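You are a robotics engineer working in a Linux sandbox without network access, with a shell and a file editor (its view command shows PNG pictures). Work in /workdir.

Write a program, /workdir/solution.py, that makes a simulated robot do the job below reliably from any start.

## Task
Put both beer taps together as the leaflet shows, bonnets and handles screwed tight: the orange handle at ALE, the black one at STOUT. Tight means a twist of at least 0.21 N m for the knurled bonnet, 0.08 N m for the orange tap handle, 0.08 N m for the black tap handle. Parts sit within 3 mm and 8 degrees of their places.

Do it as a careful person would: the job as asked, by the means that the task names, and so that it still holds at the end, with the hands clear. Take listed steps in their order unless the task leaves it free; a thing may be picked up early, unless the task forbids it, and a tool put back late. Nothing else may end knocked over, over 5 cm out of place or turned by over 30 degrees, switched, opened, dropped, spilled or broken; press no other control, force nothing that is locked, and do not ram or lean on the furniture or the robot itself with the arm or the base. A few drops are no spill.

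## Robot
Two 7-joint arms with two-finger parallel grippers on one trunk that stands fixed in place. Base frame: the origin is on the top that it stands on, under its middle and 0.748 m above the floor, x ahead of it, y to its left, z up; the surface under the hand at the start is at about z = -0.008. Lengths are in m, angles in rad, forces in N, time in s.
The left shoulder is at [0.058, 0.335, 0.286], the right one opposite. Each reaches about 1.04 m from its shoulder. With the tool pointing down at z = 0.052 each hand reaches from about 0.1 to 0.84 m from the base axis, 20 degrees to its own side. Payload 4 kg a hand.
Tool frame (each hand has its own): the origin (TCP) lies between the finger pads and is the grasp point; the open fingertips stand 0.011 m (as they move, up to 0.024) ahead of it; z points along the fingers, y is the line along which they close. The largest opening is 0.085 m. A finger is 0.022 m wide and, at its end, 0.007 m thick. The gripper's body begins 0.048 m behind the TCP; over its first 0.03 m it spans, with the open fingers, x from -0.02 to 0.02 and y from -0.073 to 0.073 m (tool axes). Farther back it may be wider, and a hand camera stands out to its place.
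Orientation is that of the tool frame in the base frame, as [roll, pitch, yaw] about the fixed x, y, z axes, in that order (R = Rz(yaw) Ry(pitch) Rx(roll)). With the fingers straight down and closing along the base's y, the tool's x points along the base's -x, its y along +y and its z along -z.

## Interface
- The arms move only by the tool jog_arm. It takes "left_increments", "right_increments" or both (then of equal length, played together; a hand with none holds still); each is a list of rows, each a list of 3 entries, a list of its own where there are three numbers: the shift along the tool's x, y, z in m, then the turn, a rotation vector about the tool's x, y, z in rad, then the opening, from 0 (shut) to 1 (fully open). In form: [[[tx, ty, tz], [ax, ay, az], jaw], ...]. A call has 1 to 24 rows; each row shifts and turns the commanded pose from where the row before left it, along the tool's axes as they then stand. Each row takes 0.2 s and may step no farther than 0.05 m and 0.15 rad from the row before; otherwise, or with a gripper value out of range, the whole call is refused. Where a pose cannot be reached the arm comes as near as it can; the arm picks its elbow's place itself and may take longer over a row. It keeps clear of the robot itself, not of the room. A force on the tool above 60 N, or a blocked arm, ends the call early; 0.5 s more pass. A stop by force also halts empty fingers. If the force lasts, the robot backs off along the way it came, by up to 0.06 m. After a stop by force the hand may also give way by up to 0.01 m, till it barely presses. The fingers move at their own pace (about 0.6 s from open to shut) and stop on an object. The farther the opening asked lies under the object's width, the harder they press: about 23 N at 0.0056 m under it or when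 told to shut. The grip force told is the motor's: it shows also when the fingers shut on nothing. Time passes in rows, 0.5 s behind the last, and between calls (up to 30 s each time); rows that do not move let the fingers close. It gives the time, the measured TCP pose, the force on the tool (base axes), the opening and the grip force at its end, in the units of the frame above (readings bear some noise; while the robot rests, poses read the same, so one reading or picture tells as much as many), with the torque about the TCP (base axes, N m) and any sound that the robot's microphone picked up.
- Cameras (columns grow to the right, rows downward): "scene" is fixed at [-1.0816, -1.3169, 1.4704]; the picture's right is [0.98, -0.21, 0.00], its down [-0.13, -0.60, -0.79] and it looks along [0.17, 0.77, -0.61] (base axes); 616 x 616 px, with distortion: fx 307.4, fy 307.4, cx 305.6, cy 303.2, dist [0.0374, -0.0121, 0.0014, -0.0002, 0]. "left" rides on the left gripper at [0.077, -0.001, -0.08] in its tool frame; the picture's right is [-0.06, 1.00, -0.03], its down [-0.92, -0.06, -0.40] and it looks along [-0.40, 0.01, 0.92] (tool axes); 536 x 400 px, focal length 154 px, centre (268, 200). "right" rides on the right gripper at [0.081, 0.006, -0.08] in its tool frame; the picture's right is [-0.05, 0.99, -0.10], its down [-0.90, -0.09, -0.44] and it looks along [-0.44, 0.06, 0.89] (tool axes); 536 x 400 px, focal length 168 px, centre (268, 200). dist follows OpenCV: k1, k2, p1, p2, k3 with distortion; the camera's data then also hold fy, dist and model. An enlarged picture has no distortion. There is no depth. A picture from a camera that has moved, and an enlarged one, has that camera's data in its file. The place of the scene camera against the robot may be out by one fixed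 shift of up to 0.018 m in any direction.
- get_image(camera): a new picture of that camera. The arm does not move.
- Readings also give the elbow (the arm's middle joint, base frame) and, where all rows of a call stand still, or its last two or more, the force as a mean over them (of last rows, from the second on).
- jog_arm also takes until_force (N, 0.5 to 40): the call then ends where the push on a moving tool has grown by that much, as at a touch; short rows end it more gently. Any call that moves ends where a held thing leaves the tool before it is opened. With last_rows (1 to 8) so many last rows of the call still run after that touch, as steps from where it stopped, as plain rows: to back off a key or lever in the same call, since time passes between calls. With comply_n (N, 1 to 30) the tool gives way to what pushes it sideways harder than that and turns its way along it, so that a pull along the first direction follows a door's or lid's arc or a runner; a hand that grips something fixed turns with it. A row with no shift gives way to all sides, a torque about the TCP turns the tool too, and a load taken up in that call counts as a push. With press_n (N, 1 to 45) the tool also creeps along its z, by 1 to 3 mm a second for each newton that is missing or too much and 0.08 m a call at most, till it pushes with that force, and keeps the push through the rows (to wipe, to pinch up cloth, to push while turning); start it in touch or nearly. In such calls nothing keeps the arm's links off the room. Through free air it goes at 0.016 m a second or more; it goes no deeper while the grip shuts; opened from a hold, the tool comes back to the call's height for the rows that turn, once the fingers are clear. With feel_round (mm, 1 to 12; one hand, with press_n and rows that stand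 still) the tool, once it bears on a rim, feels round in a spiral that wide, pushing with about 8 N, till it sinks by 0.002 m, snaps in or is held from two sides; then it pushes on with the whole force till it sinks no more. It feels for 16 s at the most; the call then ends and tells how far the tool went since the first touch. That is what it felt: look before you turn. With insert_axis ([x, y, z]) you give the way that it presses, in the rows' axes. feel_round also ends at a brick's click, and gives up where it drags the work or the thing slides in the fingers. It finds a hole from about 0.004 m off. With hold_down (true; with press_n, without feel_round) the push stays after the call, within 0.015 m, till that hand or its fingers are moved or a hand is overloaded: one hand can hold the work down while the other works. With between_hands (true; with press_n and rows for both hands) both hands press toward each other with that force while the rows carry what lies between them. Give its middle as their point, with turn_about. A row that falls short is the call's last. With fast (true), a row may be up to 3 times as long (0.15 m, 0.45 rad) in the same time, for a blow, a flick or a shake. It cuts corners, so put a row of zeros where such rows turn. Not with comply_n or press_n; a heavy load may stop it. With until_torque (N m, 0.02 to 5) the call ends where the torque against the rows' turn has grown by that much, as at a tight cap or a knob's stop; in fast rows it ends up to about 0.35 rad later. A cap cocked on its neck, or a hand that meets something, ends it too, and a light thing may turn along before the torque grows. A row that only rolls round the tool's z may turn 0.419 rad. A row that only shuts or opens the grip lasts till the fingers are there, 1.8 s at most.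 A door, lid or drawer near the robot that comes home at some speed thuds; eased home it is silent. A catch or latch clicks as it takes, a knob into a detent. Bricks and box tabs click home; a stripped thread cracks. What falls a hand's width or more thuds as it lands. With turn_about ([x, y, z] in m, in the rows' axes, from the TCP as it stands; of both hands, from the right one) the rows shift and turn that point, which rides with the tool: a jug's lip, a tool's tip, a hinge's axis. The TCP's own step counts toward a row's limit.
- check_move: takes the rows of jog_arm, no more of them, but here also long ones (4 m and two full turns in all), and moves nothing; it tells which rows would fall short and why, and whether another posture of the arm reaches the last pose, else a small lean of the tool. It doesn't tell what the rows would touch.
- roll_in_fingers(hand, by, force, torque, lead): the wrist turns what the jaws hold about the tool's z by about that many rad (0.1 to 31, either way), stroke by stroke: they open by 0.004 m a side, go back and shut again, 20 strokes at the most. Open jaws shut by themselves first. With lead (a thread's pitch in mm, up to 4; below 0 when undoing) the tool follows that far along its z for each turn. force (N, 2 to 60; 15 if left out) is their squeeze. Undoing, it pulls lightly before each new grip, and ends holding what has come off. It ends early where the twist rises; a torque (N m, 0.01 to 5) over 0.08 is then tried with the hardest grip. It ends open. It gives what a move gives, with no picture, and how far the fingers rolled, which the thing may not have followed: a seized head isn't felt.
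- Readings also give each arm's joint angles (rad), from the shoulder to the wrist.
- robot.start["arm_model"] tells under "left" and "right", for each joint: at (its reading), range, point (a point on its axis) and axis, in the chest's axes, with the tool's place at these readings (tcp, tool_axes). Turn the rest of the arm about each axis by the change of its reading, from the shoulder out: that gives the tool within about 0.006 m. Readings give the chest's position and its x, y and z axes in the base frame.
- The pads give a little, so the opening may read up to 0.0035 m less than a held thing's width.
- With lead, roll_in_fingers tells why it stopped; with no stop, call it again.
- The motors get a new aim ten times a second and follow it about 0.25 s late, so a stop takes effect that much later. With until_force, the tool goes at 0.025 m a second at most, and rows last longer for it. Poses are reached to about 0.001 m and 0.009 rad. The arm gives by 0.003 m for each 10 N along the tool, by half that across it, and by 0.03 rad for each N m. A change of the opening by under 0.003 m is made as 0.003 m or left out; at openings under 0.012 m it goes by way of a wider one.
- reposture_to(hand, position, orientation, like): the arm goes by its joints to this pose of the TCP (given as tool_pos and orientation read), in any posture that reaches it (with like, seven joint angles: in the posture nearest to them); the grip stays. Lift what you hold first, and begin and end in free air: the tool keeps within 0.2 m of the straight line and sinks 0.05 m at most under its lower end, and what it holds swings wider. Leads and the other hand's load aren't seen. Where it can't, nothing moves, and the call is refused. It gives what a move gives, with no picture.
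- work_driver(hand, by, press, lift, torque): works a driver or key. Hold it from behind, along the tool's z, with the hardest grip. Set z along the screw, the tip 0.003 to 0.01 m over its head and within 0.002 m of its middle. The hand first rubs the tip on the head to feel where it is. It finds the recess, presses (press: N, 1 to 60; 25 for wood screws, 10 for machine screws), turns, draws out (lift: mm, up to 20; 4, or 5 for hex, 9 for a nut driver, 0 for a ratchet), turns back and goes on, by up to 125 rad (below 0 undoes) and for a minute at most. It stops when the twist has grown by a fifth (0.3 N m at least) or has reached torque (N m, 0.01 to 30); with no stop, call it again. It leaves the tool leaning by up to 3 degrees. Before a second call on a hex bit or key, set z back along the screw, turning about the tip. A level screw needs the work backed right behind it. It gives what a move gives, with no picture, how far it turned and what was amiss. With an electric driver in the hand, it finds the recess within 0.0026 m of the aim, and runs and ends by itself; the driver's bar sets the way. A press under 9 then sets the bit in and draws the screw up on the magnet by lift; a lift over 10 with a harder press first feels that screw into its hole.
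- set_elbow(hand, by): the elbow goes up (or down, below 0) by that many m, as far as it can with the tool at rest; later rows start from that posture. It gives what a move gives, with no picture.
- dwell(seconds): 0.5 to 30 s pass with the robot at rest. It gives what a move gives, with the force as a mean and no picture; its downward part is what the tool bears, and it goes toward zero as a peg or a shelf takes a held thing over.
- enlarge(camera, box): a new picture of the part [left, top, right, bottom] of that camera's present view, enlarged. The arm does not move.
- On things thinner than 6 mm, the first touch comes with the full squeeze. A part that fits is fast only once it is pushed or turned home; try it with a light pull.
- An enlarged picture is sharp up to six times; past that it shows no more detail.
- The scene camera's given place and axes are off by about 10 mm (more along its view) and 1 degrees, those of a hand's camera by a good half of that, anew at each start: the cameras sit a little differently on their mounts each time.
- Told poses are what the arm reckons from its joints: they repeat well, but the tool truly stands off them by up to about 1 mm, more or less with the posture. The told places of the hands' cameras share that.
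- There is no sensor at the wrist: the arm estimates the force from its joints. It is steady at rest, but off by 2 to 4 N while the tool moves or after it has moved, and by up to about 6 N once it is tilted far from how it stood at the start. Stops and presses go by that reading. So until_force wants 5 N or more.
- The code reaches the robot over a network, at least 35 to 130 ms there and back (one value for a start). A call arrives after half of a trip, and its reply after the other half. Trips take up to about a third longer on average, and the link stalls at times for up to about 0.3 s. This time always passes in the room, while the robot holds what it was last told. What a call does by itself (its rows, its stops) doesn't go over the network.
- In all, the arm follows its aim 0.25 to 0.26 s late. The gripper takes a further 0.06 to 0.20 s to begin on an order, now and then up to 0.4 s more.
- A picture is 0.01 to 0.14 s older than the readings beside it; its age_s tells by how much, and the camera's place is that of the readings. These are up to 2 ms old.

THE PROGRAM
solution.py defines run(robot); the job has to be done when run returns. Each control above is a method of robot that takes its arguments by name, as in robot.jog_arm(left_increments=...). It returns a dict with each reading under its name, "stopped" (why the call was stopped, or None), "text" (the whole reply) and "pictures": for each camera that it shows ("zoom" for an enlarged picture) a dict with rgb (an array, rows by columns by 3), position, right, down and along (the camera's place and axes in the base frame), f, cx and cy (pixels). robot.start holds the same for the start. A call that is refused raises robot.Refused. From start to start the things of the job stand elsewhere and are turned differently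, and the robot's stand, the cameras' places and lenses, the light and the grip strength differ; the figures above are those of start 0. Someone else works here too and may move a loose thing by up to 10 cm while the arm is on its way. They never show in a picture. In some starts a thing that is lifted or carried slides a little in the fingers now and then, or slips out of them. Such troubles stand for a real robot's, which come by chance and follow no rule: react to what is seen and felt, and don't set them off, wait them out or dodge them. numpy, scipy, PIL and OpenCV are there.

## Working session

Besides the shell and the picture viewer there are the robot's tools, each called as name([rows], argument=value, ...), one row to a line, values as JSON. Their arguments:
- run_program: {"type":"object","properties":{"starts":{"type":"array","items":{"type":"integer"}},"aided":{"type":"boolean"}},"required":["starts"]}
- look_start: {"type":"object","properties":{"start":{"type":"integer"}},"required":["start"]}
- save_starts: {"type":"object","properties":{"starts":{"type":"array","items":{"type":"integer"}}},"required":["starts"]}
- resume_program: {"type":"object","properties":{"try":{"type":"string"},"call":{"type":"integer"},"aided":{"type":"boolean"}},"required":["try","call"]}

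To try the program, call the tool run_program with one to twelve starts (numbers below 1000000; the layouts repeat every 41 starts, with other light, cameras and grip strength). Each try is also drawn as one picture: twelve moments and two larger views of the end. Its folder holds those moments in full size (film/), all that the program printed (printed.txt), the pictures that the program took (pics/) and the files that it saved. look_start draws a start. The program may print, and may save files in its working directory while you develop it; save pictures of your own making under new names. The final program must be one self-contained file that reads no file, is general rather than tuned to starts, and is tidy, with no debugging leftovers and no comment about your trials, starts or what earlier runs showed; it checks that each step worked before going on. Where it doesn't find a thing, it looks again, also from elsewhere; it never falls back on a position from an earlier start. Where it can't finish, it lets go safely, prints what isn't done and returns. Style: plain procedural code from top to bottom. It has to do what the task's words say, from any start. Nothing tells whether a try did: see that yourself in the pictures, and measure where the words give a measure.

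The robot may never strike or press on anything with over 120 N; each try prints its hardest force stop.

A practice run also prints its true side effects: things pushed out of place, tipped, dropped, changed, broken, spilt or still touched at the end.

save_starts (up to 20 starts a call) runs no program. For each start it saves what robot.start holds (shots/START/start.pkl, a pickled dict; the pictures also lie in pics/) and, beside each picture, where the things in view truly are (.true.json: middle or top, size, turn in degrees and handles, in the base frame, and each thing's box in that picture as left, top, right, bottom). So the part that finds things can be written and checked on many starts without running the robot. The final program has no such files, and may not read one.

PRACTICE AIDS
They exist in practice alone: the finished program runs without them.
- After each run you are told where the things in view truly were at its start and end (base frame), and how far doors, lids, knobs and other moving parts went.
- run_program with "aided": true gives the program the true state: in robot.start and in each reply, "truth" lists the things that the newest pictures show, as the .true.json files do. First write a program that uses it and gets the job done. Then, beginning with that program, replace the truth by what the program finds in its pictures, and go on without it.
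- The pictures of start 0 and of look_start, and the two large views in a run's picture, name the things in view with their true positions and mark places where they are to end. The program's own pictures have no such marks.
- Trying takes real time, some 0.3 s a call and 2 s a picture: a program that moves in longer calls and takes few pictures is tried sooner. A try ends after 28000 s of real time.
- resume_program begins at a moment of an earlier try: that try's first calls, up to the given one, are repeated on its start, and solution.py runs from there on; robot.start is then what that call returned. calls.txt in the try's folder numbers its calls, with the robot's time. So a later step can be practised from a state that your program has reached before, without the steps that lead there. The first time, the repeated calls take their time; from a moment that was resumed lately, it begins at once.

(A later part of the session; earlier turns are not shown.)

```bash
cd /workdir && cat src/g_scene.py src/y_job.py
```

```text
# ---------------------------------------------------------------- getting to know the bench

def find_label(views):
    """The label, if it shows, with its x axis toward the stand's back plate."""
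    label = Record(kind="label", size=MM, pose=BASE)
    guesses = matches([plan_of(views, [])], label, np.arange(0, np.pi, 0.04), [0], 3, 6)
    label = best_of([fit(guess, views, 0.008, [0.01, 0.01, 0, 0, 0, 0.1, 0.06]) for guess in guesses])
    if label.score < 0.66 or label.seen < 0.7:
        return None
    stands = [Record(kind="stand", size=label.size, pose=(label.pose[0], label.pose[1] @ turn(half * Z)))
              for half in (0, np.pi)]
    stand = best_of([fit(stand, views, 0.006, [0.003, 0.003, 0.003, 0, 0, 0.01, 0.01]) for stand in stands])
    return Record(kind="label", size=label.size, pose=(label.pose[0], stand.pose[1]))


def find_leaflet(stand, views):
    """The leaflet: a light sheet that leans somewhere behind the stand."""
    points = outline("leaflet", Z)[0][::5] * MM
    inward = 0.03 * unit(points.mean(axis=0) - points)
    ahead, aside = np.meshgrid(np.arange(0.15, 0.55, 0.0125), np.arange(-0.4, 0.4, 0.02))
    places = stand.pose[0] + (ahead.reshape(-1, 1) * X + aside.reshape(-1, 1) * Y
                              - PLATE * MM * Z) @ stand.pose[1].T
    guesses = []
    for heading in np.arange(-0.6, 0.61, 0.06):
        axes, score = stand.pose[1] @ turn(heading * Z), 0
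        for view in views:
            pixels = [project(view, places[:, None] + (points + way) @ axes.T) for way in (inward, -inward)]
            inner, outer = (sample(view.image, some).min(axis=2) for some in pixels)
            shows = in_picture(view, pixels[0]) & in_picture(view, pixels[1])
            score += np.mean(np.tanh((inner - outer - 1) / 2) * shows, axis=1)
        guesses.append(Record(kind="leaflet", size=MM, pose=(places[score.argmax()], axes), score=score.max()))
    guesses.sort(key=lambda guess: -guess.score)
    return best_of([fit(guess, views, 0.03, [0.02, 0.02, 0, 0, 0, 0.1, 0.06]) for guess in guesses[:4]])


def wall_behind(stand, leaflet):
    """Where the wall may begin: behind both the leaflet and the robot's shoulders."""
    ahead = unit(stand.pose[1][:, 0] + leaflet.pose[1][:, 0])
    begins = max(leaflet.pose[0] @ ahead + 0.09, *(shoulder(hand) @ ahead + 0.12 for hand in HANDS))
    return box((begins * ahead, swing(X, ahead)), (0, -1500, -100), (300, 1500, 1500))


def move_wall_back(job, part):
    """Keeps the wall on the map behind a part that has been seen closely."""
    middle, axes, half, is_round = job.keep_out[1]
    beyond = np.max((spine(part)[0] - middle) @ axes[:, 0]) + half[0] + 0.045
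    job.keep_out[1] = middle + max(beyond, 0) * axes[:, 0], axes, half, is_round


def calibrate_from(lens, label, views, whole):
    """Calibrates a camera from views of the label and one of the open fingers. Gives the label if that works."""
    for step in (0.014, 0):
        rough = [fit_about(label, step, [view], 0.008, [0.01, 0.01, 0.01, 0, 0, 0.05, 0]) for view in views]
        sightings = [sighting(view, fit(guess, [view], 0.002, [0.01, 0.01, 0.01, 0.02, 0.02, 0.1, 0]))
                     for view, guess in zip(views, rough)]
        sightings = [seen for seen in sightings if seen.thing.score > 0.72]
        if len(sightings) < (3 if step else 5):
            return None
        fingers = fit_about(Record(kind="fingers", size=MM, pose=whole.tool), 2 * MM,
                            [whole], 0.003, [0.003, 0.003, 0.003, 0, 0, 0, 0])
        label = calibrate(lens, sightings + [sighting(whole, fingers)] * int(fingers.score > 0.66))
    return label if label.misfit < 1.5 else None


def calibrate_camera(job, arm, label):
    """Looks at the label with the hand turned six ways, to learn how the camera sits."""
    views = []
    for _ in range(3):
        rolls = np.linspace(2.4, -2.4, 6) * np.copysign(1, wrist_roll(job, arm))
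        for roll, lean, far in zip(rolls, (0.4, -0.4) * 3, (0.26, 0.38, 0.26) * 2):
            if go_look(job, arm, label.pose[0], far, 0.4, roll, lean, views[-2:]):
                views.append(snap_at(job, arm, label, 0.03))
        seen = calibrate_from(arm.lens, label, views, snap(job, arm))
        if seen:
            return seen
    return None


def round_stand(job, shift=0.0):
    return [job.stand.pose[0] + job.stand.pose[1] @ [x + shift, y * (1 + 3 * shift) + shift, 0]
            for x in (-0.02, 0.2) for y in (-0.32, 0, 0.32)]


def survey(job, arm, places):
    """Views from over those three of six places that lie on an arm's side."""
    places = sorted(places, key=lambda place: SIDE[arm.hand] * place[1])
    return [snap_around(job, arm, place) for place in places[3:] if go_look(job, arm, place, 0.41, 0)]


def find_stand(job, arm):
    """Looks over the bench from high up till the label shows, and finds the leaflet behind it."""
    wides = list(job.first_views)
    for x, y in ((0.2, 0), (0.4, 0.1), (0.17, 0.17), (0.17, -0.17), (0.42, -0.15), (0.42, 0.35)):
        place = np.array([x, y, 0])
        if go_look(job, arm, place, 0.44, 0, roll=2.2):
            wides.append(snap(job, arm))
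            label = find_label(snap_around(job, arm, place))
            if label:
                return label, find_leaflet(label, wides)
    return None, None


def map_stand(job, labels, leaflet):
    """Puts the stand on the map, midway between the sightings of its label."""
    place, job.size = np.mean([label.pose[0] for label in labels], axis=0), np.mean([label.size for label in labels])
    job.stand = Record(kind="stand", pose=(place, labels[-1].pose[1]), size=job.size)
    job.table = place[2] - PLATE * job.size
    job.fixed = ROBOT_BODY + solids_of(job.stand) + solids_of(leaflet)


def learn_bench(job):
    """Finds the stand, calibrates both hand cameras and puts the parts on the map."""
    job.keep_out = [slab(0.3), box(BASE, (600, -900, 0), (900, 900, 900))]
    for arm in job.arms.values():
        move(job, arm, shifted(arm.aim, max(0.39 - arm.aim[0][2], 0) * Z))
    first = job.arms["left"]
    use(job, first)
    travel(job, first, ready_pose(first))
    reposture(job, first, ready_pose(first))
    label, leaflet = find_stand(job, first)
    if not label:
        return False
    map_stand(job, [label], leaflet)
    job.keep_out = [slab(0.13), wall_behind(label, leaflet), *COLUMN_GUARDS]
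    stations, labels = [], []
    for arm in job.arms.values():
        use(job, arm)
        label = calibrate_camera(job, arm, label)
        if not label:
            return False
        labels.append(label)
        map_stand(job, labels, leaflet)
        stations += survey(job, arm, round_stand(job))
    job.keep_out[0] = slab(job.table)
    job.keep_out += solids_of(placed(leaflet, compose(leaflet.pose, (0.012 * (Z - X), BASE[1]))))
    ale, stout = sorted(NECKS, key=lambda neck: -warmth(
        label, rectangle(-10, 10, -35, 35, 0)[0] + neck[1] * Y, sum(stations, []), []))
    job.taps = [Record(name=name, handle=handle, parts={}, jammed=False, kind="neck", size=job.size,
                       pose=compose(job.stand.pose, (neck * job.size, BASE[1])))
                for name, handle, neck in zip(("ALE", "STOUT"), HANDLES, (ale, stout))]
    find_parts(job, stations)
    return True


def look_near(job, arm, place):
    """Brings the map up to date around a place."""
    place = place * [1, 1, 0] + job.table * Z
    stations = []
    for _ in range(3):
        if go_look(job, arm, place, 0.34, 0.35, after=[views[0] for views in stations]):
            stations.append(snap_around(job, arm, place))
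    if stations:
        find_parts(job, stations)


def look_everywhere(job, attempt):
    """Looks round the stand, round the arms' columns or farther out: from other stations at each attempt."""
    round_columns = [np.array([x, side * y, job.table])
                     for x, y in ((0.06, 0.16), (0.08, 0.5), (0.35, 0.48)) for side in (1, -1)]
    far_out = [job.stand.pose[0] + job.stand.pose[1] @ [x, side * y, 0]
               for x, y in ((0.12, 0.54), (0.33, 0.42), (0.3, 0.22)) for side in (1, -1)]
    places = (round_stand(job, 0.05), round_columns, far_out, round_stand(job, -0.05))[attempt % 4]
    stations = []
    for arm in sorted(job.arms.values(), key=lambda arm: arm.parked):
        use(job, arm)
        stations += survey(job, arm, places)
    if stations:
        find_parts(job, stations)


# ---------------------------------------------------------------- the job

STEPS = ("lever", "washer", "bonnet", "collar", "handle")


def new_job(robot):
    job = Record(robot=robot, reading=robot.start, arms={}, things=[], fixed=list(ROBOT_BODY),
                 keep_out=[], taps=[], failed_grips=[], looked_under=[], empty_places=[], wanted=None)
    for hand in HANDS:
        arm = job.arms[hand] = Record(hand=hand, gap=WIDEST, load=None, parked=False)
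        arm.aim = tool_pose(job, arm)
        picture = robot.start["pictures"][hand]
        told = compose(invert(arm.aim), camera_pose(picture))
        arm.lens = Record(told=told, pose=told, f=picture["f"],
                          frame=np.array(picture["rgb"].shape[1::-1], float))
    job.first_views = [view_of(job, arm, robot.start["pictures"][hand]) for hand, arm in job.arms.items()]
    return job


def assemble(job):
    """Follows the leaflet, each step on both taps, and stops at the first part that won't go on."""
    for step, tap in product(STEPS, job.taps):
        if not install(job, tap, tap.handle if step == "handle" else step):
            return


def stand_clear(job):
    for arm in job.arms.values():
        if still_holds(job, arm):
            lay_down(job, arm)
        if not arm.parked and not travel(job, arm, ready_pose(arm)):
            move(job, arm, shifted(arm.aim, max(0.35 - arm.aim[0][2], 0) * Z), 0.02)


def report(job):
    if not job.taps:
        print("Not done: the stand with the taps was not found.")
    for tap in job.taps:
        left_out = ", ".join(STEPS[len(tap.parts):])
        print(f"Not done at {tap.name}: {left_out}." if left_out else f"{tap.name} is put together.")
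        for kind, part in tap.parts.items():
            if kind in TIGHT:
                verdict = "is tight" if part.borne >= TIGHT[kind] else "may not be tight"
                print(f"  The {kind} {verdict}: it bore {part.borne:.2f} N m.")


def run(robot):
    job = new_job(robot)
    try:
        if learn_bench(job):
            assemble(job)
    except robot.Refused as refusal:
        print("The robot refused a move:", refusal)
    stand_clear(job)
    report(job)
```

```bash
cd /workdir && cat src/e_look.py src/f_find.py
```

```text
# ---------------------------------------------------------------- taking pictures

def view_of(job, arm, picture):
    pose = tool_pose(job, arm)
    blockers = finger_solids(pose, finger_gap(job, arm) - 1.6 * MM) + [box(pose, *HAND_BOXES[0])]
    return make_view(picture, arm.lens, blockers + arm_solids(job, job.arms[OTHER[arm.hand]]))


def snap(job, arm):
    return view_of(job, arm, job.robot.get_image(camera=arm.hand)["pictures"][arm.hand])


def snap_window(job, arm, middle, share):
    """An enlarged view of this share of the picture's width, about a pixel."""
    half = arm.lens.frame * share / 2
    middle = np.clip(middle, half, arm.lens.frame - half)
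    window = [int(round(edge)) for edge in (*(middle - half), *(middle + half))]
    return view_of(job, arm, job.robot.enlarge(camera=arm.hand, box=window)["pictures"]["zoom"])


def whole_view(arm, pose):
    return Record(tool=pose, lens=arm.lens, f=arm.lens.f, centre=arm.lens.frame / 2)


def snap_at(job, arm, thing, margin=0.01):
    """An enlarged view of where a thing is thought to be."""
    view = whole_view(arm, tool_pose(job, arm))
    place, axes = thing.pose
    points = outline(thing.kind, axes.T @ (eye_of(view)[0] - place) / thing.size)[0]
    points = place + points @ axes.T * thing.size
    pixels = project(view, (points[:, None] + margin * np.array([X, -X, Y, -Y])).reshape(-1, 3))
    share = np.clip((np.ptp(pixels, axis=0) / arm.lens.frame).max(), 1 / 6, 0.9)
    return snap_window(job, arm, (pixels.min(axis=0) + pixels.max(axis=0)) / 2, share)


def snap_around(job, arm, place):
    """Four enlarged views that meet at a place."""
    middle = project(whole_view(arm, tool_pose(job, arm)), place)
    return [snap_window(job, arm, middle + 0.155 * arm.lens.frame * (u, v), 1 / 3)
            for u in (-1, 1) for v in (-1, 1)]


def go_look(job, arm, target, far, steep, roll=None, lean=0.0, after=(), thing=None):
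    """Takes a camera to about this far from a target, with a free line of sight.

    It looks about steep rad off the vertical, and from another side than the views after
    which it comes.
    """
    across = unit(np.cross(Z, target - shoulder(arm.hand)))
    sights = np.array([Z] + [turn(bearing * Z) @ turn(slope * Y) @ Z for slope in (0.2, 0.4, 0.6, 0.8)
                             for bearing in np.arange(12) * np.pi / 6])
    turns = np.array([turn(tilt * across) @ turn(yaw * Z) @ DOWN
                      for tilt in (0, -0.4, 0.4, 0.75) for yaw in np.arange(18) * np.pi / 9])
    sight, axes = np.tile(sights, (len(turns), 1)), np.repeat(turns, len(sights), axis=0)
    ray = np.einsum("ni,nij->nj", -sight, axes)
    usable = (ray[:, 0] > -0.4) & (ray[:, 0] < 0.15) & (np.abs(ray[:, 1]) < 0.45)
    rim, others = target + circle(0.012, 0, 6)[0], scenery(job, thing)
    blocked = np.tile([hidden(others, target + far * s, rim).mean() for s in sights], len(turns))
    solids = obstacles(job, arm)
    for extra in (0, 0.07, 0.16):
        places = target + (far + extra) * sight - axes @ arm.lens.pose[0]
        rolls = posture(arm.hand, places, axes)[0][:, 6]
        cost = 4 * np.abs(angle(sight, Z) - steep) + 12 * blocked
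        cost += (12 if lean else 3) * angle(axes[..., 2], -turn(lean * across) @ Z)
        cost += length(places - arm.aim[0])
        cost += 0.3 * np.abs(rolls - wrist_roll(job, arm)) if roll is None else 3 * np.abs(rolls - roll)
        for view in after:
            cost += 8 * np.maximum(0.7 - angle(sight, eye_of(view)[0] - target), 0)
        order = np.flatnonzero(usable & (slack(arm.hand, places, axes) > 0.1))
        order = order[np.argsort(cost[order])][:200]
        order = order[clearance(arm.hand, solids, places[order], axes[order], arm.gap, arm.load) > 0.018]
        if any(travel(job, arm, (places[k], axes[k])) for k in order[:30:6]):
            return True
    return False


def close_views(job, arm, thing, steep, margin=0.012):
    """Enlarged views of a thing from two sides."""
    views = []
    for _ in range(2):
        if go_look(job, arm, thing.pose[0], 0.21, steep, after=views, thing=thing):
            views.append(snap_at(job, arm, thing, margin))
    return views


# ---------------------------------------------------------------- searching

PLAN = 768
LEAST_SCORE = {"lever": 0.45, "washer": 0.55, "bonnet": 0.45, "collar": 0.55,
               "orange handle": 0.42, "black handle": 0.42}


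def plan_of(views, solids):
    """The edges in views from one eye, laid on the table at 1 mm a cell.

    Each cell holds its edge's doubled direction as a complex number no longer than 1.
    """
    eye = eye_of(views[0])[0]
    ticks = (np.arange(PLAN) - (PLAN - 1) / 2) * MM
    points = eye * [1, 1, 0] + ticks[None, :, None] * X + ticks[:, None, None] * Y
    field, shows = np.zeros((PLAN, PLAN), np.complex64), np.zeros((PLAN, PLAN), np.float32)
    for view in views:
        pixels = project(view, points)
        image, inside = sample(view.image, pixels), in_picture(view, pixels, 1)
        slope = cv2.Sobel(image, -1, 1, 0, scale=0.125) + 1j * cv2.Sobel(image, -1, 0, 1, scale=0.125)
        slope = np.sum(slope[inside] ** 2, axis=1)
        field[inside], shows[inside] = slope / (np.abs(slope) + (3 * view.grain) ** 2), 1
    probes = points[3::6, 3::6].reshape(-1, 3)
    free = ~hidden(solids + views[0].blockers, eye, probes + 0.02 / eye[2] * (eye - probes))
    shows *= np.kron(free.reshape(PLAN // 6, -1), np.ones((6, 6)))
    return Record(eye=eye, field=field, shows=shows)


def from_above(thing):
    """Points and tangents of the edges that a thing shows from far above, in base axes."""
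    eye = thing.pose[1].T @ [1, 2, 2000]
    curves = [outline(thing.kind, eye)]
    if thing.kind == "bonnet" and is_lying(thing):
        curves.append(knurl(eye))
    elif thing.kind in HANDLES and not is_lying(thing):
        curves = [circle(13.5, 40)]
    return [part @ thing.pose[1].T for part in joined(curves)]


def face_height(thing):
    return thing.pose[0][2] + np.median(from_above(thing)[0][:, 2]) * thing.size


def agreement(plans, thing, headings, cell):
    """For each cell of each plan: how well both halves of an outline suit it, and at what heading."""
    cells = PLAN // cell
    fields = fft2([plan.field.reshape(cells, cell, cells, cell).mean(axis=(1, 3)) for plan in plans])
    waves = np.fft.fftfreq(cells).astype(np.float32)
    fields *= np.exp(-8 * (waves ** 2 + waves[:, None] ** 2))
    height = np.mean([plan.eye[2] for plan in plans])
    points, tangents = (part @ [1, 1j, 0] for part in from_above(thing))
    points *= thing.size * height / (height - face_height(thing) - 5 * MM) / MM / cell
    best, best_heading = np.zeros((2, *fields.shape), np.float32)
    for heading in headings:
        spots, stamps = points * np.exp(1j * heading), np.zeros((2, cells, cells), np.complex64)
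        np.add.at(stamps, tuple(np.rint([points.real > 0, spots.imag, spots.real]).astype(int)),
                  -2 * (tangents * np.exp(1j * heading)) ** 2 / len(points))
        score = np.minimum(*(ifft2(fields * np.conj(half)).real for half in fft2(stamps)))
        best_heading[score > best] = heading
        best = np.maximum(best, score)
    return np.stack([best, best_heading, [plan.shows[::cell, ::cell] for plan in plans]], axis=-1)


def matches(plans, thing, headings, lifts, cell, count):
    """The poses, lifted and turned, in which a thing's outline suits all the plans best."""
    eyes = np.array([plan.eye[:2] for plan in plans])
    corner, step = eyes.min(axis=0) - 0.36, cell * MM
    shape = tuple(int(n) for n in (np.ptp(eyes, axis=0) + 0.72) / step)
    maps = agreement(plans, thing, headings, cell)
    best = np.zeros((3, *shape[::-1]), np.float32)
    for lift in lifts:
        total, seen, top, heading = np.zeros((4, *shape[::-1]), np.float32)
        for plan, one in zip(plans, maps):
            grown = plan.eye[2] / (plan.eye[2] - face_height(thing) - lift)
            start = (corner - plan.eye[:2]) * grown / step + (len(one) - 1) / 2
            score, turned, shows = cv2.split(cv2.warpAffine(
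                one, np.column_stack([grown * np.eye(2), start]), shape, flags=cv2.WARP_INVERSE_MAP))
            score *= shows
            heading, top = np.where(score > top, turned, heading), np.maximum(score, top)
            total, seen = total + score, seen + shows
        total /= seen + 0.5
        best = np.where(total > best[0], [total, heading, np.full_like(total, lift)], best)
    rows, columns = np.nonzero((best[0] > 0.05) & (best[0] == cv2.dilate(best[0], np.ones((15, 15)))))
    found = []
    for k in np.argsort(-best[0, rows, columns])[:count]:
        score, heading, lift = best[:, rows[k], columns[k]]
        place = np.array([*(corner + step * np.array([columns[k], rows[k]])), thing.pose[0][2] + lift])
        found.append(placed(thing, (place, turn(heading * Z) @ thing.pose[1])))
    return found


def warmth(thing, marks, views, solids):
    """How much more red than blue a thing shows at some marks, glints aside."""
    points, found = thing.pose[0] + marks @ thing.pose[1].T * thing.size, [0.0]
    for view in views:
        pixels = project(view, points)
        red, green, blue = sample(view.rgb, pixels[None])[0].T + 1.0
        shows = in_picture(view, pixels) & ~hidden(solids + view.blockers, eye_of(view)[0], points)
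        found += list(((red - blue) / (red + blue))[shows & (green < 235)])
    return np.median(found)


def colours_suit(job, part, views):
    """Whether a part shows brass, orange, or neither, where it should."""
    def warm(radius, heights, aside=0.0):
        marks = np.vstack([circle(radius, z, 8)[0] for z in heights])
        return warmth(part, marks + aside * np.cross(part.pose[1][2], Z), views, scenery(job))

    if part.kind in HANDLES:
        orange = warm(5, range(-25, 40, 8)) > 0.48
        return orange == (part.kind == "orange handle") and warm(5, (-46, -42)) > 0.42
    if part.kind == "lever":
        stem = warm(2, range(-12, 28, 5))
        return stem > 0.5 and all(stem > warm(1, (0, 10, 20), aside) + 0.1 for aside in (11, -11) if is_lying(part))
    brass = warm(7, [HALF_HEIGHT[part.kind] * part.pose[1][2, 2]]) > 0.3
    return part.kind == "bonnet" or brass == (part.kind == "collar")


def is_lying(part):
    return abs(part.pose[1][2, 2]) < 0.7


def overturned(part):
    """A bonnet the other way up, which looks much the same; nothing for other parts."""
    return [placed(part, (part.pose[0], part.pose[1] @ turn(np.pi * X)))] * (part.kind == "bonnet")


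def variants(part):
    """Other readings of the same edges: leaning, higher or lower, rolled or end for end."""
    place, axes = part.pose
    if is_lying(part):
        changes = [(lift, tilt, 0) for lift in (-0.007, 0, 0.008) for tilt in (0, -0.25, 0.25) if lift or tilt]
        if part.kind == "lever":
            changes += [(0, 0, 0.8), (0, 0, 1.6), (0, 0, 2.4), (0, np.pi, 0), (-0.007, np.pi, 0)]
        poses = [(place + lift * Z, turn(tilt * np.cross(Z, axes[:, 2])) @ axes @ turn(spin * Z))
                 for lift, tilt, spin in changes]
    else:
        foot = HALF_HEIGHT[part.kind] * part.size * Z
        leans = turn((0.25 if part.kind in RINGS else 0.1) * np.array([X, -X, Y, -Y]))
        poses = [(place - foot + lean @ foot, lean @ axes) for lean in leans]
    return [placed(part, pose) for pose in poses] + overturned(part)


def sits_on(tap, part):
    offset = part.pose[0] - tap.pose[0]
    return length(offset[:2]) < 0.008 and offset[2] > -0.004


def has_room(job, part, solids):
    """Whether a part could lie there without sinking into anything but a slot or a peg."""
    middles, radius = spine(part)
    if part.kind == job.wanted and any(sits_on(tap, part) and part.kind not in tap.parts for tap in job.taps):
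        return True
    if part.kind in BOARD_SEAT and not is_lying(part):
        return distance(solids, part.pose[0]) > -0.008
    if part.kind in HANDLES and not is_lying(part):
        middles = middles[1:]
    return distance(solids + [slab(job.table)], middles).min() > 0.5 * radius - 2.5 * MM


def fit_part(job, part, views):
    """The part fitted where it lies. Its score is 0 if it hardly shows or has no room there."""
    def fitted(guess):
        found = fit(guess, views, reach, freedom, solids)
        found.score *= found.seen > 0.8 and has_room(job, found, solids)
        return found

    solids = scenery(job, part)
    reach = max(3, is_lying(part) * HALF_HEIGHT[part.kind] / 5.8) * MM
    freedom = [0.006, 0.006, 0.006, 0.2, 0.2, 0.2 * is_lying(part), 0]
    best = fitted(part)
    for least in (0, 0.25):
        if least <= best.score < 0.55:
            best = best_of([best] + [fitted(guess) for guess in variants(best if least else part)
                                     if has_room(job, guess, solids)])
    return best_of([best] + [fitted(guess) for guess in overturned(best)])


def resting_poses(job, kind):
    """The ways in which a kind of part can rest on the table, each with the headings to try."""
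    half, radius = HALF_HEIGHT[kind], RADIUS[kind]
    if kind in HANDLES or kind == "lever":
        ways = [(1.55, 0.9 * radius, np.arange(0, 2 * np.pi, 0.09))]
        ways += [(0, half, np.arange(4) * np.pi / 4)] * (kind in HANDLES)
    else:
        ways = [(tilt, half, [0]) for tilt in ((0, np.pi) if kind == "bonnet" else (0,))]
        ways.append((np.pi / 2, radius, np.arange(0, 2 * np.pi, 0.2)))
    return [(Record(kind=kind, size=job.size, pose=((job.table + height * job.size) * Z, turn(tilt * X))),
             headings) for tilt, height, headings in ways]


def find_boards(job, plans, views):
    """Puts the drying boards that show on the map, with the levers and washers on them."""
    lying = Record(kind="board", size=job.size, pose=((job.table + BOARD * job.size) * Z, np.eye(3)))
    seats = []
    for guess in matches(plans, lying, np.arange(0, np.pi, 0.05), [0], 3, 4):
        board = fit(guess, views, 0.004, [0.004, 0.004, 0.0005, 0, 0, 0.05, 0], job.fixed)
        if board.score < 0.65 or board.seen < 1 or distance(job.fixed, board.pose[0], 0.05) < 0.04:
            continue
        known = [thing for thing in job.things
                 if thing.kind == "board" and length(thing.pose[0] - board.pose[0]) < 0.115]
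        ways = []
        for half in (0, np.pi):
            way = placed(board, (board.pose[0], board.pose[1] @ turn(half * Z)))
            way.seats = [Record(kind=kind, size=job.size,
                                pose=compose(way.pose, (seat * job.size, turn(np.pi / 2 * Z))))
                         for kind, seat in BOARD_SEAT.items()]
            way.score = sum(fit_part(job, seat, views).score for seat in way.seats)
            way.score += sum(0.5 * thing.pose[1][:, 0] @ way.pose[1][:, 0] for thing in known)
            ways.append(way)
        job.things = [thing for thing in job.things if not among(thing, known)] + [best_of(ways)]
        seats += best_of(ways).seats
    return seats


def loose_parts(job, kinds=SECTION):
    fitted = [part for tap in job.taps for part in tap.parts.values()]
    return [thing for thing in job.things if thing.kind in kinds and not among(thing, fitted)]


def forget(job, gone):
    job.things = [thing for thing in job.things if thing is not gone]


def is_taken(job, part):
    return any(length(thing.pose[0] - part.pose[0]) < 0.008 for thing in job.things if thing.kind in SECTION)


def missing(job, kind):
    return (1 if kind in HANDLES else 2) - sum(thing.kind == kind for thing in job.things)


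def add_parts(job, found, share):
    """Puts the best of some fitted parts on the map, if they reach this share of the least score."""
    for part in sorted(found, key=lambda part: -part.score / LEAST_SCORE[part.kind]):
        if (part.score > share * LEAST_SCORE[part.kind] and missing(job, part.kind) > 0
                and not is_taken(job, part) and has_room(job, part, scenery(job))):
            job.things.append(part)


def leaning(lever, views):
    """Poses of a lever that leans in its slot: those that have most brass at the top of the stem."""
    foot, marks = lever.pose[0] - 0.02 * Z, np.vstack([circle(2, z, 6)[0] for z in range(13, 30, 4)])
    leans = turn(np.vstack([circle(lean, 0, int(40 * lean))[0] for lean in np.arange(0.2, 0.75, 0.1)]))
    levers = [placed(lever, (foot + 0.025 * lean[:, 2], lean @ lever.pose[1])) for lean in leans]
    return sorted(levers, key=lambda lever: -warmth(lever, marks, views, []))[:3]


def proposals(job, kind, seats, plans, views):
    """Sets of poses in which to look for a kind of part, for as long as one is missing."""
    seats = [seat for seat in seats if seat.kind == kind]
    yield seats
    for way in resting_poses(job, kind):
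        if missing(job, kind) > 0:
            yield matches(plans, *way, np.arange(0, 0.024, 0.003), 2, 60)
    for seat in seats:
        if kind == "lever" and missing(job, kind) > 0:
            yield leaning(seat, views)


def find_parts(job, stations):
    """Takes parts that have gone off the map, and puts the missing ones on it where they show."""
    plans = [plan_of(views, job.fixed) for views in stations]
    views = sum(stations, [])
    seats = find_boards(job, plans, views)
    for part in loose_parts(job):
        again = fit_part(job, part, views)
        if again.seen > 1.5 and again.score < LEAST_SCORE[part.kind]:
            forget(job, part)
    found = []
    for kind in (*HANDLES, "lever", "washer", "collar", "bonnet"):
        for guesses in proposals(job, kind, seats, plans, views):
            guesses = [guess for guess in guesses if not is_taken(job, guess)]
            guesses.sort(key=lambda guess: not colours_suit(job, guess, views))
            for some in (guesses[:3], guesses[3:7]):
                fits = [fit_part(job, guess, views) for guess in some if missing(job, kind) > 0]
                found += [part for part in fits if colours_suit(job, part, views)]
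                add_parts(job, found, 1)
    if not loose_parts(job, [job.wanted]):
        add_parts(job, [part for part in found if part.kind == job.wanted
                        and all(length(part.pose[0] - place) > 0.012 for place in job.empty_places)], 0.75)
```

```bash
cd /workdir && cat src/h_grip.py
```

```text
# ---------------------------------------------------------------- taking hold

# Where a part can be held, best first: the height on its axis, its width there and how far
# the fingertips reach past that spot (mm), and the fingers' angle to the axis (degrees).
HANDLE_HOLDS = [(36, 26.5, 12, 0), (-12, 20.5, 7, 90), (0, 22.5, 7, 90), (-28, 19, 7, 90), (-42, 19, 7, 90)]
HOLDS = {
    "lever": [(12, 7.8, 8, 0), (25, 7.8, 5, 0), (7, 7.8, 3.5, 90), (-11.5, 13.6, 5, 90)],
    "washer": [(0, 19.7, 3, meeting) for meeting in (0, 180, 90)],
    "bonnet": [(0, 29.2, 4, meeting) for meeting in (0, 180, 90)],
    "collar": [(0, 18.1, 3.4, meeting) for meeting in (0, 180, 90)],
    "orange handle": HANDLE_HOLDS,
    "black handle": HANDLE_HOLDS,
}

# How high the middle of a part stands over the tap's neck once it is home, in mm.
HOME = {"lever": 3.7, "washer": 2.5, "bonnet": 0.8, "collar": 12.9, "orange handle": 72.5, "black handle": 72.5}
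APPROACH = 0.055


def grips(part, pointing):
    """Ways to hold a part with the tool pointing about this way, each with a way to draw back."""
    place, axis = part.pose[0], part.pose[1][:, 2]
    level = unit(np.cross(Z + 1e-6 * X, axis))
    frame = np.column_stack([np.cross(level, axis), level, axis])
    asides, shares = ((0, -7, 7), (1, 0.65, 0.3, 0)) if part.kind in RINGS else ((0,), (1, 0.7, 0.4))
    found = []
    for tilt, spin in product(range(-165, 181, 15), range(0, 360, 15)):
        axes = frame @ turn(np.radians(spin) * Z) @ DOWN @ turn(np.radians(tilt) * Y)
        lean = angle(axes[:, 2], pointing)
        ways = [-axes[:, 2], -pointing] if lean > 0.1 else [-pointing]
        if part.kind in BOARD_SEAT:
            ways = [axis if angle(axis, -pointing) < 0.8 else -pointing]
        for rank, (at, width, depth, meeting) in enumerate(HOLDS[part.kind]):
            askew = abs(abs(tilt) - meeting)
            if lean > 0.85 or askew > (0 if part.kind in HANDLES and not meeting else 45):
                continue
            for aside, share in product(asides, shares):
                spot = np.array([aside * MM, 0, fingertip(width * part.size) - share * depth * part.size])
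                pose = place + at * part.size * axis - axes @ spot, axes
                cost = 0.3 * rank + askew / 20 + 2 * lean + abs(aside) / 8 + 2 * (1 - share)
                found += [Record(pose=pose, width=width * part.size, gap=width * part.size + play * MM,
                                 way=way, cost=cost + (14 - play) / 10) for way in ways for play in (14, 7)]
    return found


def as_load(part, pose):
    """A part in the axes of the tool that holds it; a plain ring has its top toward the hand."""
    place, axes = compose(invert(pose), part.pose)
    if part.kind in ("washer", "collar") and axes[2, 2] > 0:
        axes = axes @ turn(np.pi * X)
    return placed(part, (place, axes))


def heading_over(job, arm, tap, load):
    """The axes in which a hand can bring its load down on a tap; None if it can't."""
    if angle(load.pose[1][:, 2], -Z) > (0.2 if load.kind in HANDLES else 0.85):
        return None
    headings = tap.pose[1] @ turn(np.radians(range(0, 360, 180 if load.kind == "lever" else 10))[:, None] * Z)
    place = tap.pose[0] + (HOME[load.kind] + 6) * job.size * Z
    places, axes = stacked([compose((place, heading), invert(load.pose)) for heading in headings])
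    spare = np.minimum(slack(arm.hand, places, axes), slack(arm.hand, places + 0.07 * Z, axes))
    room = clearance(arm.hand, scenery(job) + job.keep_out, places, axes, 0.04)
    rolls = posture(arm.hand, places, axes)[0][:, 6]
    wanted = -2.6 if load.kind in TIGHT else np.clip(wrist_roll(job, arm), -1.5, 1.5)
    cost = np.where((spare > 0.08) & (room > 2 * MM), np.abs(rolls - wanted) - 400 * np.minimum(room, 0.006), 99)
    return headings[cost.argmin()] if cost.min() < 99 else None


def free_grips(job, arm, part, pointing, solids):
    """The grips on a part that an arm can reach and that leave room for its hand, cheapest first."""
    options = grips(part, pointing)
    if not options:
        return
    places, axes = stacked([grip.pose for grip in options])
    hovers = places + APPROACH * np.array([grip.way for grip in options])
    spare = np.minimum(slack(arm.hand, places, axes), slack(arm.hand, hovers, axes))
    costs = np.array([grip.cost for grip in options]) + 3 * np.maximum(0.25 - spare, 0)
    costs += 0.02 * np.abs(posture(arm.hand, places, axes)[0][:, 6])
    for hand, (place, turned) in job.failed_grips:
        alike = np.sum(axes * turned, axis=(1, 2)) > 2.7
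        costs += (hand == arm.hand) * (length(places - place) < 0.04) * (0.7 + 1.5 * alike)
    order = [k for k in np.argsort(costs, kind="stable") if spare[k] > 0.06]
    for first in range(0, len(order), 120):
        some, room = order[first:first + 120], {}
        for gap in {options[k].gap for k in some}:
            same = [k for k in some if options[k].gap == gap]
            room.update(zip(same, clearance(arm.hand, solids, places[same], axes[same], gap)))
        yield from (Record(**{**vars(options[k]), "cost": costs[k]}) for k in some if room[k] > 0.7 * MM)


def best_grip(job, arm, part, tap=None, pointing=-Z):
    """The surest grip with a clear way to it; with a tap, one in which the part can go on that tap."""
    solids = scenery(job, part) + job.keep_out
    if job.arms[OTHER[arm.hand]].load:
        solids = obstacles(job, arm)
    backs = np.array([0.004, 0.012, 0.024, 0.038, APPROACH])[:, None]
    (body, radius), best = spine(part), None
    for grip in free_grips(job, arm, part, pointing, solids):
        if best and grip.cost >= best.cost:
            break
        place, axes = grip.pose
        steps = np.vstack([backs * grip.way, APPROACH * grip.way + backs[2::2] * Z])
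        room = clearance(arm.hand, solids, place + steps, np.array([axes] * len(steps)), grip.gap).min()
        if (room < MM or distance(job.fixed, part.pose[0] + steps[1:]).min() < 5 * MM
                or clearance(arm.hand, solids, *stacked([grip.pose]), grip.width + 1.5 * MM) < 0.7 * MM):
            continue
        eye = place + APPROACH * grip.way + axes @ arm.lens.pose[0]
        grip.cost += 0.5 * max(4.5 - room / MM, 0) + 0.5 * hidden(solids, eye, part.pose[0][None])[0]
        grip.cost += 0.3 * max(radius - distance(job.fixed, body[:, None] + steps[2:]).min(), 0) / MM
        if (not best or grip.cost < best.cost) and (
                not tap or heading_over(job, arm, tap, as_load(part, grip.pose)) is not None):
            best = grip
    return best


def still_holds(job, arm):
    if arm.load and finger_gap(job, arm) < arm.load.width - 4.5 * MM:
        print(f"The {arm.load.kind} has slipped out of the {arm.hand} hand.")
        arm.load = None
    return bool(arm.load)


def fit_load(part, view):
    """A held part fitted in its hand's view. It is taken to have slid or tipped only if that is plain."""
    place, axes = view.tool
    pad = place + 0.018 * axes[:, 2]
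    across = abs(part.pose[1][:, 2] @ axes[:, 0]) > 0.8
    guesses = [(shifted(part.pose, -slide * Z), 3 * slide)
               for slide in np.arange(0, min(HALF_HEIGHT[part.kind] + 6, 28), 3) * MM]
    for tilt, aside in product((0, 0.15, -0.15, 0.3, -0.3), (0, 3, -3, 7, -7)):
        swung = pad + aside * MM * axes[:, 0], turn(tilt * axes[:, 1])
        guesses.append((compose(swung, shifted(part.pose, -pad)), 0.02 + 0.3 * abs(tilt) + 0.01 * abs(aside)))
    if across and part.kind == "lever":
        guesses += [((part.pose[0], part.pose[1] @ turn(spin * Z)), 0.02) for spin in np.arange(1, 8) * np.pi / 8]
    freedom = [0.001, 0.001, 0.0006, 0.2 if across else 0.01, 0.05, 0.05, 0.004]
    fits = []
    for pose, doubt in guesses:
        found = fit(placed(part, pose), [view], 0.002, freedom, axes=axes)
        moved = length(found.pose[0] - pose[0])
        if not fits and found.score > 0.6 and moved < MM:
            return found
        fits.append((found.score - doubt - 12 * moved, found))
    return max(fits, key=lambda pair: pair[0])[1]


def see_load(job, arm, view):
    """Measures how a part sits in the fingers. False if it doesn't show there."""
    found = fit_load(carried(job, arm), view)
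    if found.score < 0.34:
        return False
    arm.load.pose = compose(invert(tool_pose(job, arm)), found.pose)
    return True


def grasp(job, arm, part, grip):
    """Goes over a part, checks that it is still there, and shuts the fingers on it."""
    arm.gap = grip.gap
    hover = shifted(grip.pose, APPROACH * grip.way)
    job.failed_grips.append((arm.hand, grip.pose))
    if not travel(job, arm, hover, [grip.pose]):
        return False
    found = fit(part, [snap_at(job, arm, part)], 0.003, [0.003, 0.003, 0, 0.01, 0.01, 0.03, 0],
                obstacles(job, arm, part), grip.pose[1])
    if found.seen < 0.4:
        found = part
    elif found.score < 0.65 * LEAST_SCORE[part.kind]:
        return False
    goal = shifted(grip.pose, found.pose[0] - part.pose[0])
    settle(job, arm, goal, until_force=8)
    if length(tool_pose(job, arm)[0] - goal[0]) < 2.5 * MM:
        set_gap(job, arm, 0)
        if -4.5 * MM < finger_gap(job, arm) - grip.width < 3 * MM:
            load = as_load(found, tool_pose(job, arm))
            place, axes = load.pose
            load.pose = place * [1, 0, 1], swing(axes[:, 2], unit(axes[:, 2] * [1, 0, 1])) @ axes
            load.width, arm.load = finger_gap(job, arm), load
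            job.failed_grips.pop()
            return True
        set_gap(job, arm, grip.gap)
    move(job, arm, hover, 0.015)
    return False


def pick(job, arm, part, grip):
    if not grasp(job, arm, part, grip):
        return False
    forget(job, part)
    move(job, arm, shifted(arm.aim, APPROACH * grip.way), 0.007)
    return still_holds(job, arm) and see_load(job, arm, snap_at(job, arm, carried(job, arm)))


def let_go(job, arm, way=Z):
    """Opens the fingers and draws the hand back."""
    arm.load = None
    set_gap(job, arm, finger_gap(job, arm) + 0.012)
    move(job, arm, shifted(arm.aim, 0.06 * way), 0.015)


def lay_down(job, arm):
    """Sets a hand's load on a free spot between the things on the table. A ring on edge is tipped flat."""
    anchors = np.array([thing.pose[0] for thing in job.things + [job.stand]] + [shoulder(hand) for hand in HANDS])
    spots = np.vstack([anchors + share * (anchor - anchors) for anchor in anchors for share in (0.25, 0.5)])
    spots = spots[spots[:, 0] > 0.12] * [1, 1, 0] + (job.table + 0.01) * Z
    spots, rolls = np.repeat(spots, 5, axis=0), np.tile(np.linspace(-2, 2, 5), len(spots))
    tipped = turn(0.8 * Y * (arm.load.kind in RINGS and abs(arm.load.pose[1][2, 2]) < 0.6))
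    middle, held = compose((BASE[0], tipped), arm.load.pose)
    hang = middle[2] + HALF_HEIGHT[arm.load.kind] * job.size * abs(held[2, 2])
    places = spots + (hang + 0.03) * Z
    axes = rolled(arm.hand, spots, np.tile(-Z, (len(spots), 1)), rolls) @ tipped
    cost = length(spots - arm.aim[0]) - 20 * distance(scenery(job), spots, 0.09)
    cost += 9 * (slack(arm.hand, places, axes) < 0.15) + 0.1 * np.abs(rolls - wrist_roll(job, arm))
    order = np.argsort(cost)[:300]
    room = clearance(arm.hand, obstacles(job, arm), places[order], axes[order], arm.load.width, arm.load)
    for k in order[room > 0.015][:60:6]:
        if travel(job, arm, (places[k], axes[k])) or not still_holds(job, arm):
            break
    if still_holds(job, arm):
        move(job, arm, shifted(arm.aim, (job.table + hang - arm.aim[0][2]) * Z), 0.003, until_force=6)
    let_go(job, arm)


def hand_over(job, giver, tap):
    """Passes a part to the other hand, which takes it by its top."""
    taker = job.arms[OTHER[giver.hand]]
    axis = turn(SIDE[giver.hand] * angle(giver.load.pose[1][:, 2], -Z) / 2 * X) @ Z
    spots = np.array([(0.33, 0, 0.24), (0.33, 0, 0.38), (0.3, 0, 0.46), (0.36, 0, 0.52)])
    for spot in spots[1:] if giver.load.kind in HANDLES else spots:
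        poses = [compose((spot, swing(Z, axis) @ turn(spin * Z)), invert(giver.load.pose))
                 for spin in np.arange(36) * np.pi / 18]
        pose = min(poses, key=lambda pose: angle(pose[1][:, 2], axis * [1, 1, -1])
                   - 3 * min(slack(giver.hand, *pose), 0.2) + 0.05 * abs(posture(giver.hand, *pose)[0][6]))
        if not still_holds(job, giver):
            return False
        use(job, giver)
        if not travel(job, giver, pose) or not see_load(job, giver, snap_at(job, giver, carried(job, giver))):
            continue
        part = carried(job, giver)
        grip = best_grip(job, taker, part, tap, -axis)
        if grip:
            wake(job, taker)
            if grasp(job, taker, part, grip):
                let_go(job, giver, -giver.aim[1][:, 2])
                use(job, taker)
                return still_holds(job, taker)
    return False


def tidy_up(job, arm):
    """After a mishap: puts down what is still in a hand and looks what lies where."""
    for holder in job.arms.values():
        if still_holds(job, holder):
            arm = holder
            use(job, arm)
            lay_down(job, arm)
    place = arm.aim[0]
    use(job, arm)
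    look_near(job, arm, place)


def plan_pick(job, parts, tap):
    """The cheapest choice of part, arm and grip; None if there is no grip on any of the parts."""
    plans = []
    for part, arm in product(parts, job.arms.values()):
        passed_on = part.kind in (*HANDLES, "lever") and is_lying(part)
        passed_on |= part.kind == "bonnet" and part.pose[1][2, 2] < -0.7
        grip = best_grip(job, arm, part, None if passed_on else tap)
        if grip:
            far = length(part.pose[0] - shoulder(arm.hand))
            plans.append(Record(part=part, arm=arm, grip=grip, passed_on=passed_on,
                                cost=grip.cost + 0.3 * arm.parked + 8 * max(far - 0.55, 0)))
    return min(plans, key=lambda plan: plan.cost, default=None)


def inspect(job, arm, part):
    """Measures a part closely. If it is gone, looks for it round about."""
    found = fit_part(job, part, close_views(job, arm, part, 0.45))
    if found.score < 0.8 * LEAST_SCORE[part.kind]:
        forget(job, part)
        job.empty_places.append(part.pose[0])
        look_near(job, arm, part.pose[0])
        return False
    place, axes = found.pose
    upright = np.sign(axes[2, 2]) * Z
    part.pose = place, swing(axes[:, 2], upright) @ axes if angle(axes[:, 2], upright) < 0.04 else axes
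    move_wall_back(job, part)
    return True


def take(job, parts, tap):
    """Picks up one of some parts after a close look. Gives the arm that holds it, if any."""
    plan = plan_pick(job, parts, tap)
    if not plan:
        return None
    use(job, plan.arm)
    plan = inspect(job, plan.arm, plan.part) and plan_pick(job, [plan.part], tap)
    if not plan:
        return None
    use(job, plan.arm)
    if pick(job, plan.arm, plan.part, plan.grip):
        if not (tap and plan.passed_on):
            return plan.arm
        if hand_over(job, plan.arm, tap):
            return job.arms[OTHER[plan.arm.hand]]
    if not among(plan.part, job.things):
        tidy_up(job, plan.arm)
    return None


def ways_out(job, part):
    """The shifts along which a part can slide, those that end in the open first."""
    solids, body = scenery(job, part), spine(part)[0] - MM * Z
    if part.kind in RINGS:
        body = part.pose[0] + circle(0.8 * RADIUS[part.kind] * part.size, 0, 8)[0] @ part.pose[1].T * [1, 1, 0]
    steps = np.linspace(0.1, 1, 10)[:, None]
    least = min(distance(solids, body).min() - 0.3 * MM, 0.5 * MM)
    shifts = [shift for far in (0.025, 0.05, 0.11) for shift in circle(far, 0, 12)[0]
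              if distance(solids, body[:, None] + steps * shift).min() > least]
    column = part.pose[0] + np.array([0.015, 0.045, 0.075])[:, None] * Z
    return sorted(shifts, key=lambda shift: 0.2 * length(part.pose[0] + shift - job.stand.pose[0]) + length(shift)
                  - 2 * distance(solids, body + shift, 0.02).min()
                  - distance(solids + job.keep_out[1:], column + shift, 0.1).sum())


def passable(arm, solids, places, axes, gap, by):
    """Which of some poses a hand can leave along a straight way."""
    free = np.arange(len(places))
    for step in np.linspace(0, 1, 6):
        free = free[slack(arm.hand, (places + step * by)[free], axes[free]) > 0.08]
        free = free[clearance(arm.hand, solids, (places + step * by)[free], axes[free], gap) > 1.5 * MM]
    return free


def press_spots(part):
    """Where a fingertip can bear on a part: its middle, then the ends of a long one."""
    if part.kind in RINGS:
        return [part.pose[0] + (RADIUS if is_lying(part) else HALF_HEIGHT)[part.kind] * part.size * Z]
    holds = np.array(HOLDS[part.kind])[[2, -1, 0]] * part.size
    return [part.pose[0] + at * part.pose[1][:, 2] + width / 2 * Z for at, width, _, _ in holds]


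def presses(job, top, solids):
    """Sets of poses in which the shut fingertips, or one of the open ones, can come down on a spot."""
    coarse = np.array([turn(lean * way) @ turn(spin * Z) @ DOWN for lean in (0, 0.25, 0.5, 0.75, 1)
                       for way in circle(1, 0, 12 if lean else 1)[0] for spin in np.arange(12) * np.pi / 6])
    nudges = np.array(list(product((0, 1, -1), repeat=3)))
    arms = sorted(job.arms.values(), key=lambda arm: length(top - shoulder(arm.hand)))
    for (gap, side), arm in product(((0, 0), (0.08, 1), (0.08, -1)), arms):
        axes = coarse
        for spread in (0.15, 0.08, 0.04, 0):
            corner = np.clip(-8 * axes[:, 2], -1, 1) * [0.01, 0.003 if gap else 0.006, 0]
            places = top - np.einsum("nij,nj->ni", axes, corner + [0, side * (gap / 2 + 0.0035), fingertip(gap)])
            room = np.minimum(clearance(arm.hand, solids, places, axes, gap),
                              0.1 * slack(arm.hand, places, axes) - 0.012)
            if not spread or np.sum(room > 4 * MM) > 12:
                break
            axes = (axes[np.argsort(-room)[:20], None] @ turn(spread * nudges)).reshape(-1, 3, 3)
        order = np.argsort(-np.minimum(room, 4 * MM), kind="stable")[:np.sum(room > 1.5 * MM)]
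        places, axes = places[order], axes[order]
        for ways in (0 * places + Z, -axes[..., 2]):
            free = passable(arm, solids, places, axes, gap, APPROACH * ways)
            yield Record(arm=arm, gap=gap, places=places[free], axes=axes[free], ways=ways[free])


def drags(job, part):
    """Ways to drag a part under a fingertip; those that end where it can be gripped come first."""
    rest = Record(**vars(job))
    forget(rest, part)
    solids = scenery(rest) + job.keep_out[:2] + COLUMN_GUARDS
    sets = [one for top in press_spots(part) for one in presses(job, top, solids) if len(one.places)]
    halfway = []
    for shift in ways_out(job, part):
        drag = next((Record(arm=one.arm, gap=one.gap, pose=(one.places[k], one.axes[k]), way=one.ways[k], shift=shift)
                     for one in sets for k in passable(one.arm, solids, one.places, one.axes, one.gap, shift)), None)
        if drag and plan_pick(rest, [placed(part, shifted(part.pose, shift))], None):
            yield drag
            sets.append(sets.pop(0))
        elif drag:
            halfway.append(drag)
    yield from halfway


def drag_out(job, part, attempt):
    """Drags a part that can't be gripped where it lies into the open. False if there is no way to."""
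    for drag in islice(drags(job, part), attempt % 3, 8):
        arm, pose = drag.arm, drag.pose
        use(job, arm)
        arm.gap = drag.gap
        if travel(job, arm, shifted(pose, APPROACH * drag.way), [pose, shifted(pose, drag.shift)]):
            if not move(job, arm, shifted(pose, 0.005 * drag.way), 0.008, until_force=8):
                move(job, arm, shifted(pose, -0.004 * Z), 0.001, until_force=6)
                jog(job, arm, [arm.aim] * 4 + straight(arm.aim, shifted(arm.aim, drag.shift), 0.006),
                    press_n=7, insert_axis=(-Z @ arm.aim[1]).tolist())
            move(job, arm, shifted(arm.aim, 0.012 * drag.way), 0.008)
            look_near(job, arm, part.pose[0] + drag.shift)
            return True
    return False


def set_aside(job, parts):
    """Moves the first of some parts that can be gripped, and looks at the spot it has left."""
    for part in parts:
        arm = take(job, [part], None)
        if arm:
            tidy_up(job, arm)
            look_near(job, arm, part.pose[0])
            return True
    return False


def free_up(job, part, tap, attempt):
    """Makes room round a part that can't be gripped as it should: moves it, or what lies next to it."""
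    arm = min(job.arms.values(), key=lambda arm: abs(length(part.pose[0] - shoulder(arm.hand)) - 0.35))
    use(job, arm)
    if not inspect(job, arm, part) or plan_pick(job, [part], tap):
        return
    if plan_pick(job, [part], None) or not drag_out(job, part, attempt):
        apart = [(distance(solids_of(other), part.pose[0], 0.06), other) for other in loose_parts(job)]
        set_aside(job, [other for far, other in sorted(apart, key=lambda pair: pair[0]) if far < 0.06])


def fetch(job, tap, kind, attempt):
    """Gets a part into a hand that can fit it on a tap. Gives that arm, if any."""
    job.wanted = kind
    if not loose_parts(job, [kind]):
        look_everywhere(job, attempt)
    for handle in HANDLES:
        if attempt and kind in RINGS and not loose_parts(job, [kind]) and handle not in job.looked_under:
            if set_aside(job, loose_parts(job, [handle])):
                job.looked_under.append(handle)
    parts = loose_parts(job, [kind])
    if parts and not plan_pick(job, parts, tap):
        free_up(job, parts[attempt % len(parts)], tap, attempt)
    parts = loose_parts(job, [kind])
    return take(job, [part for part in parts if sits_on(tap, part)] or parts, tap)
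```

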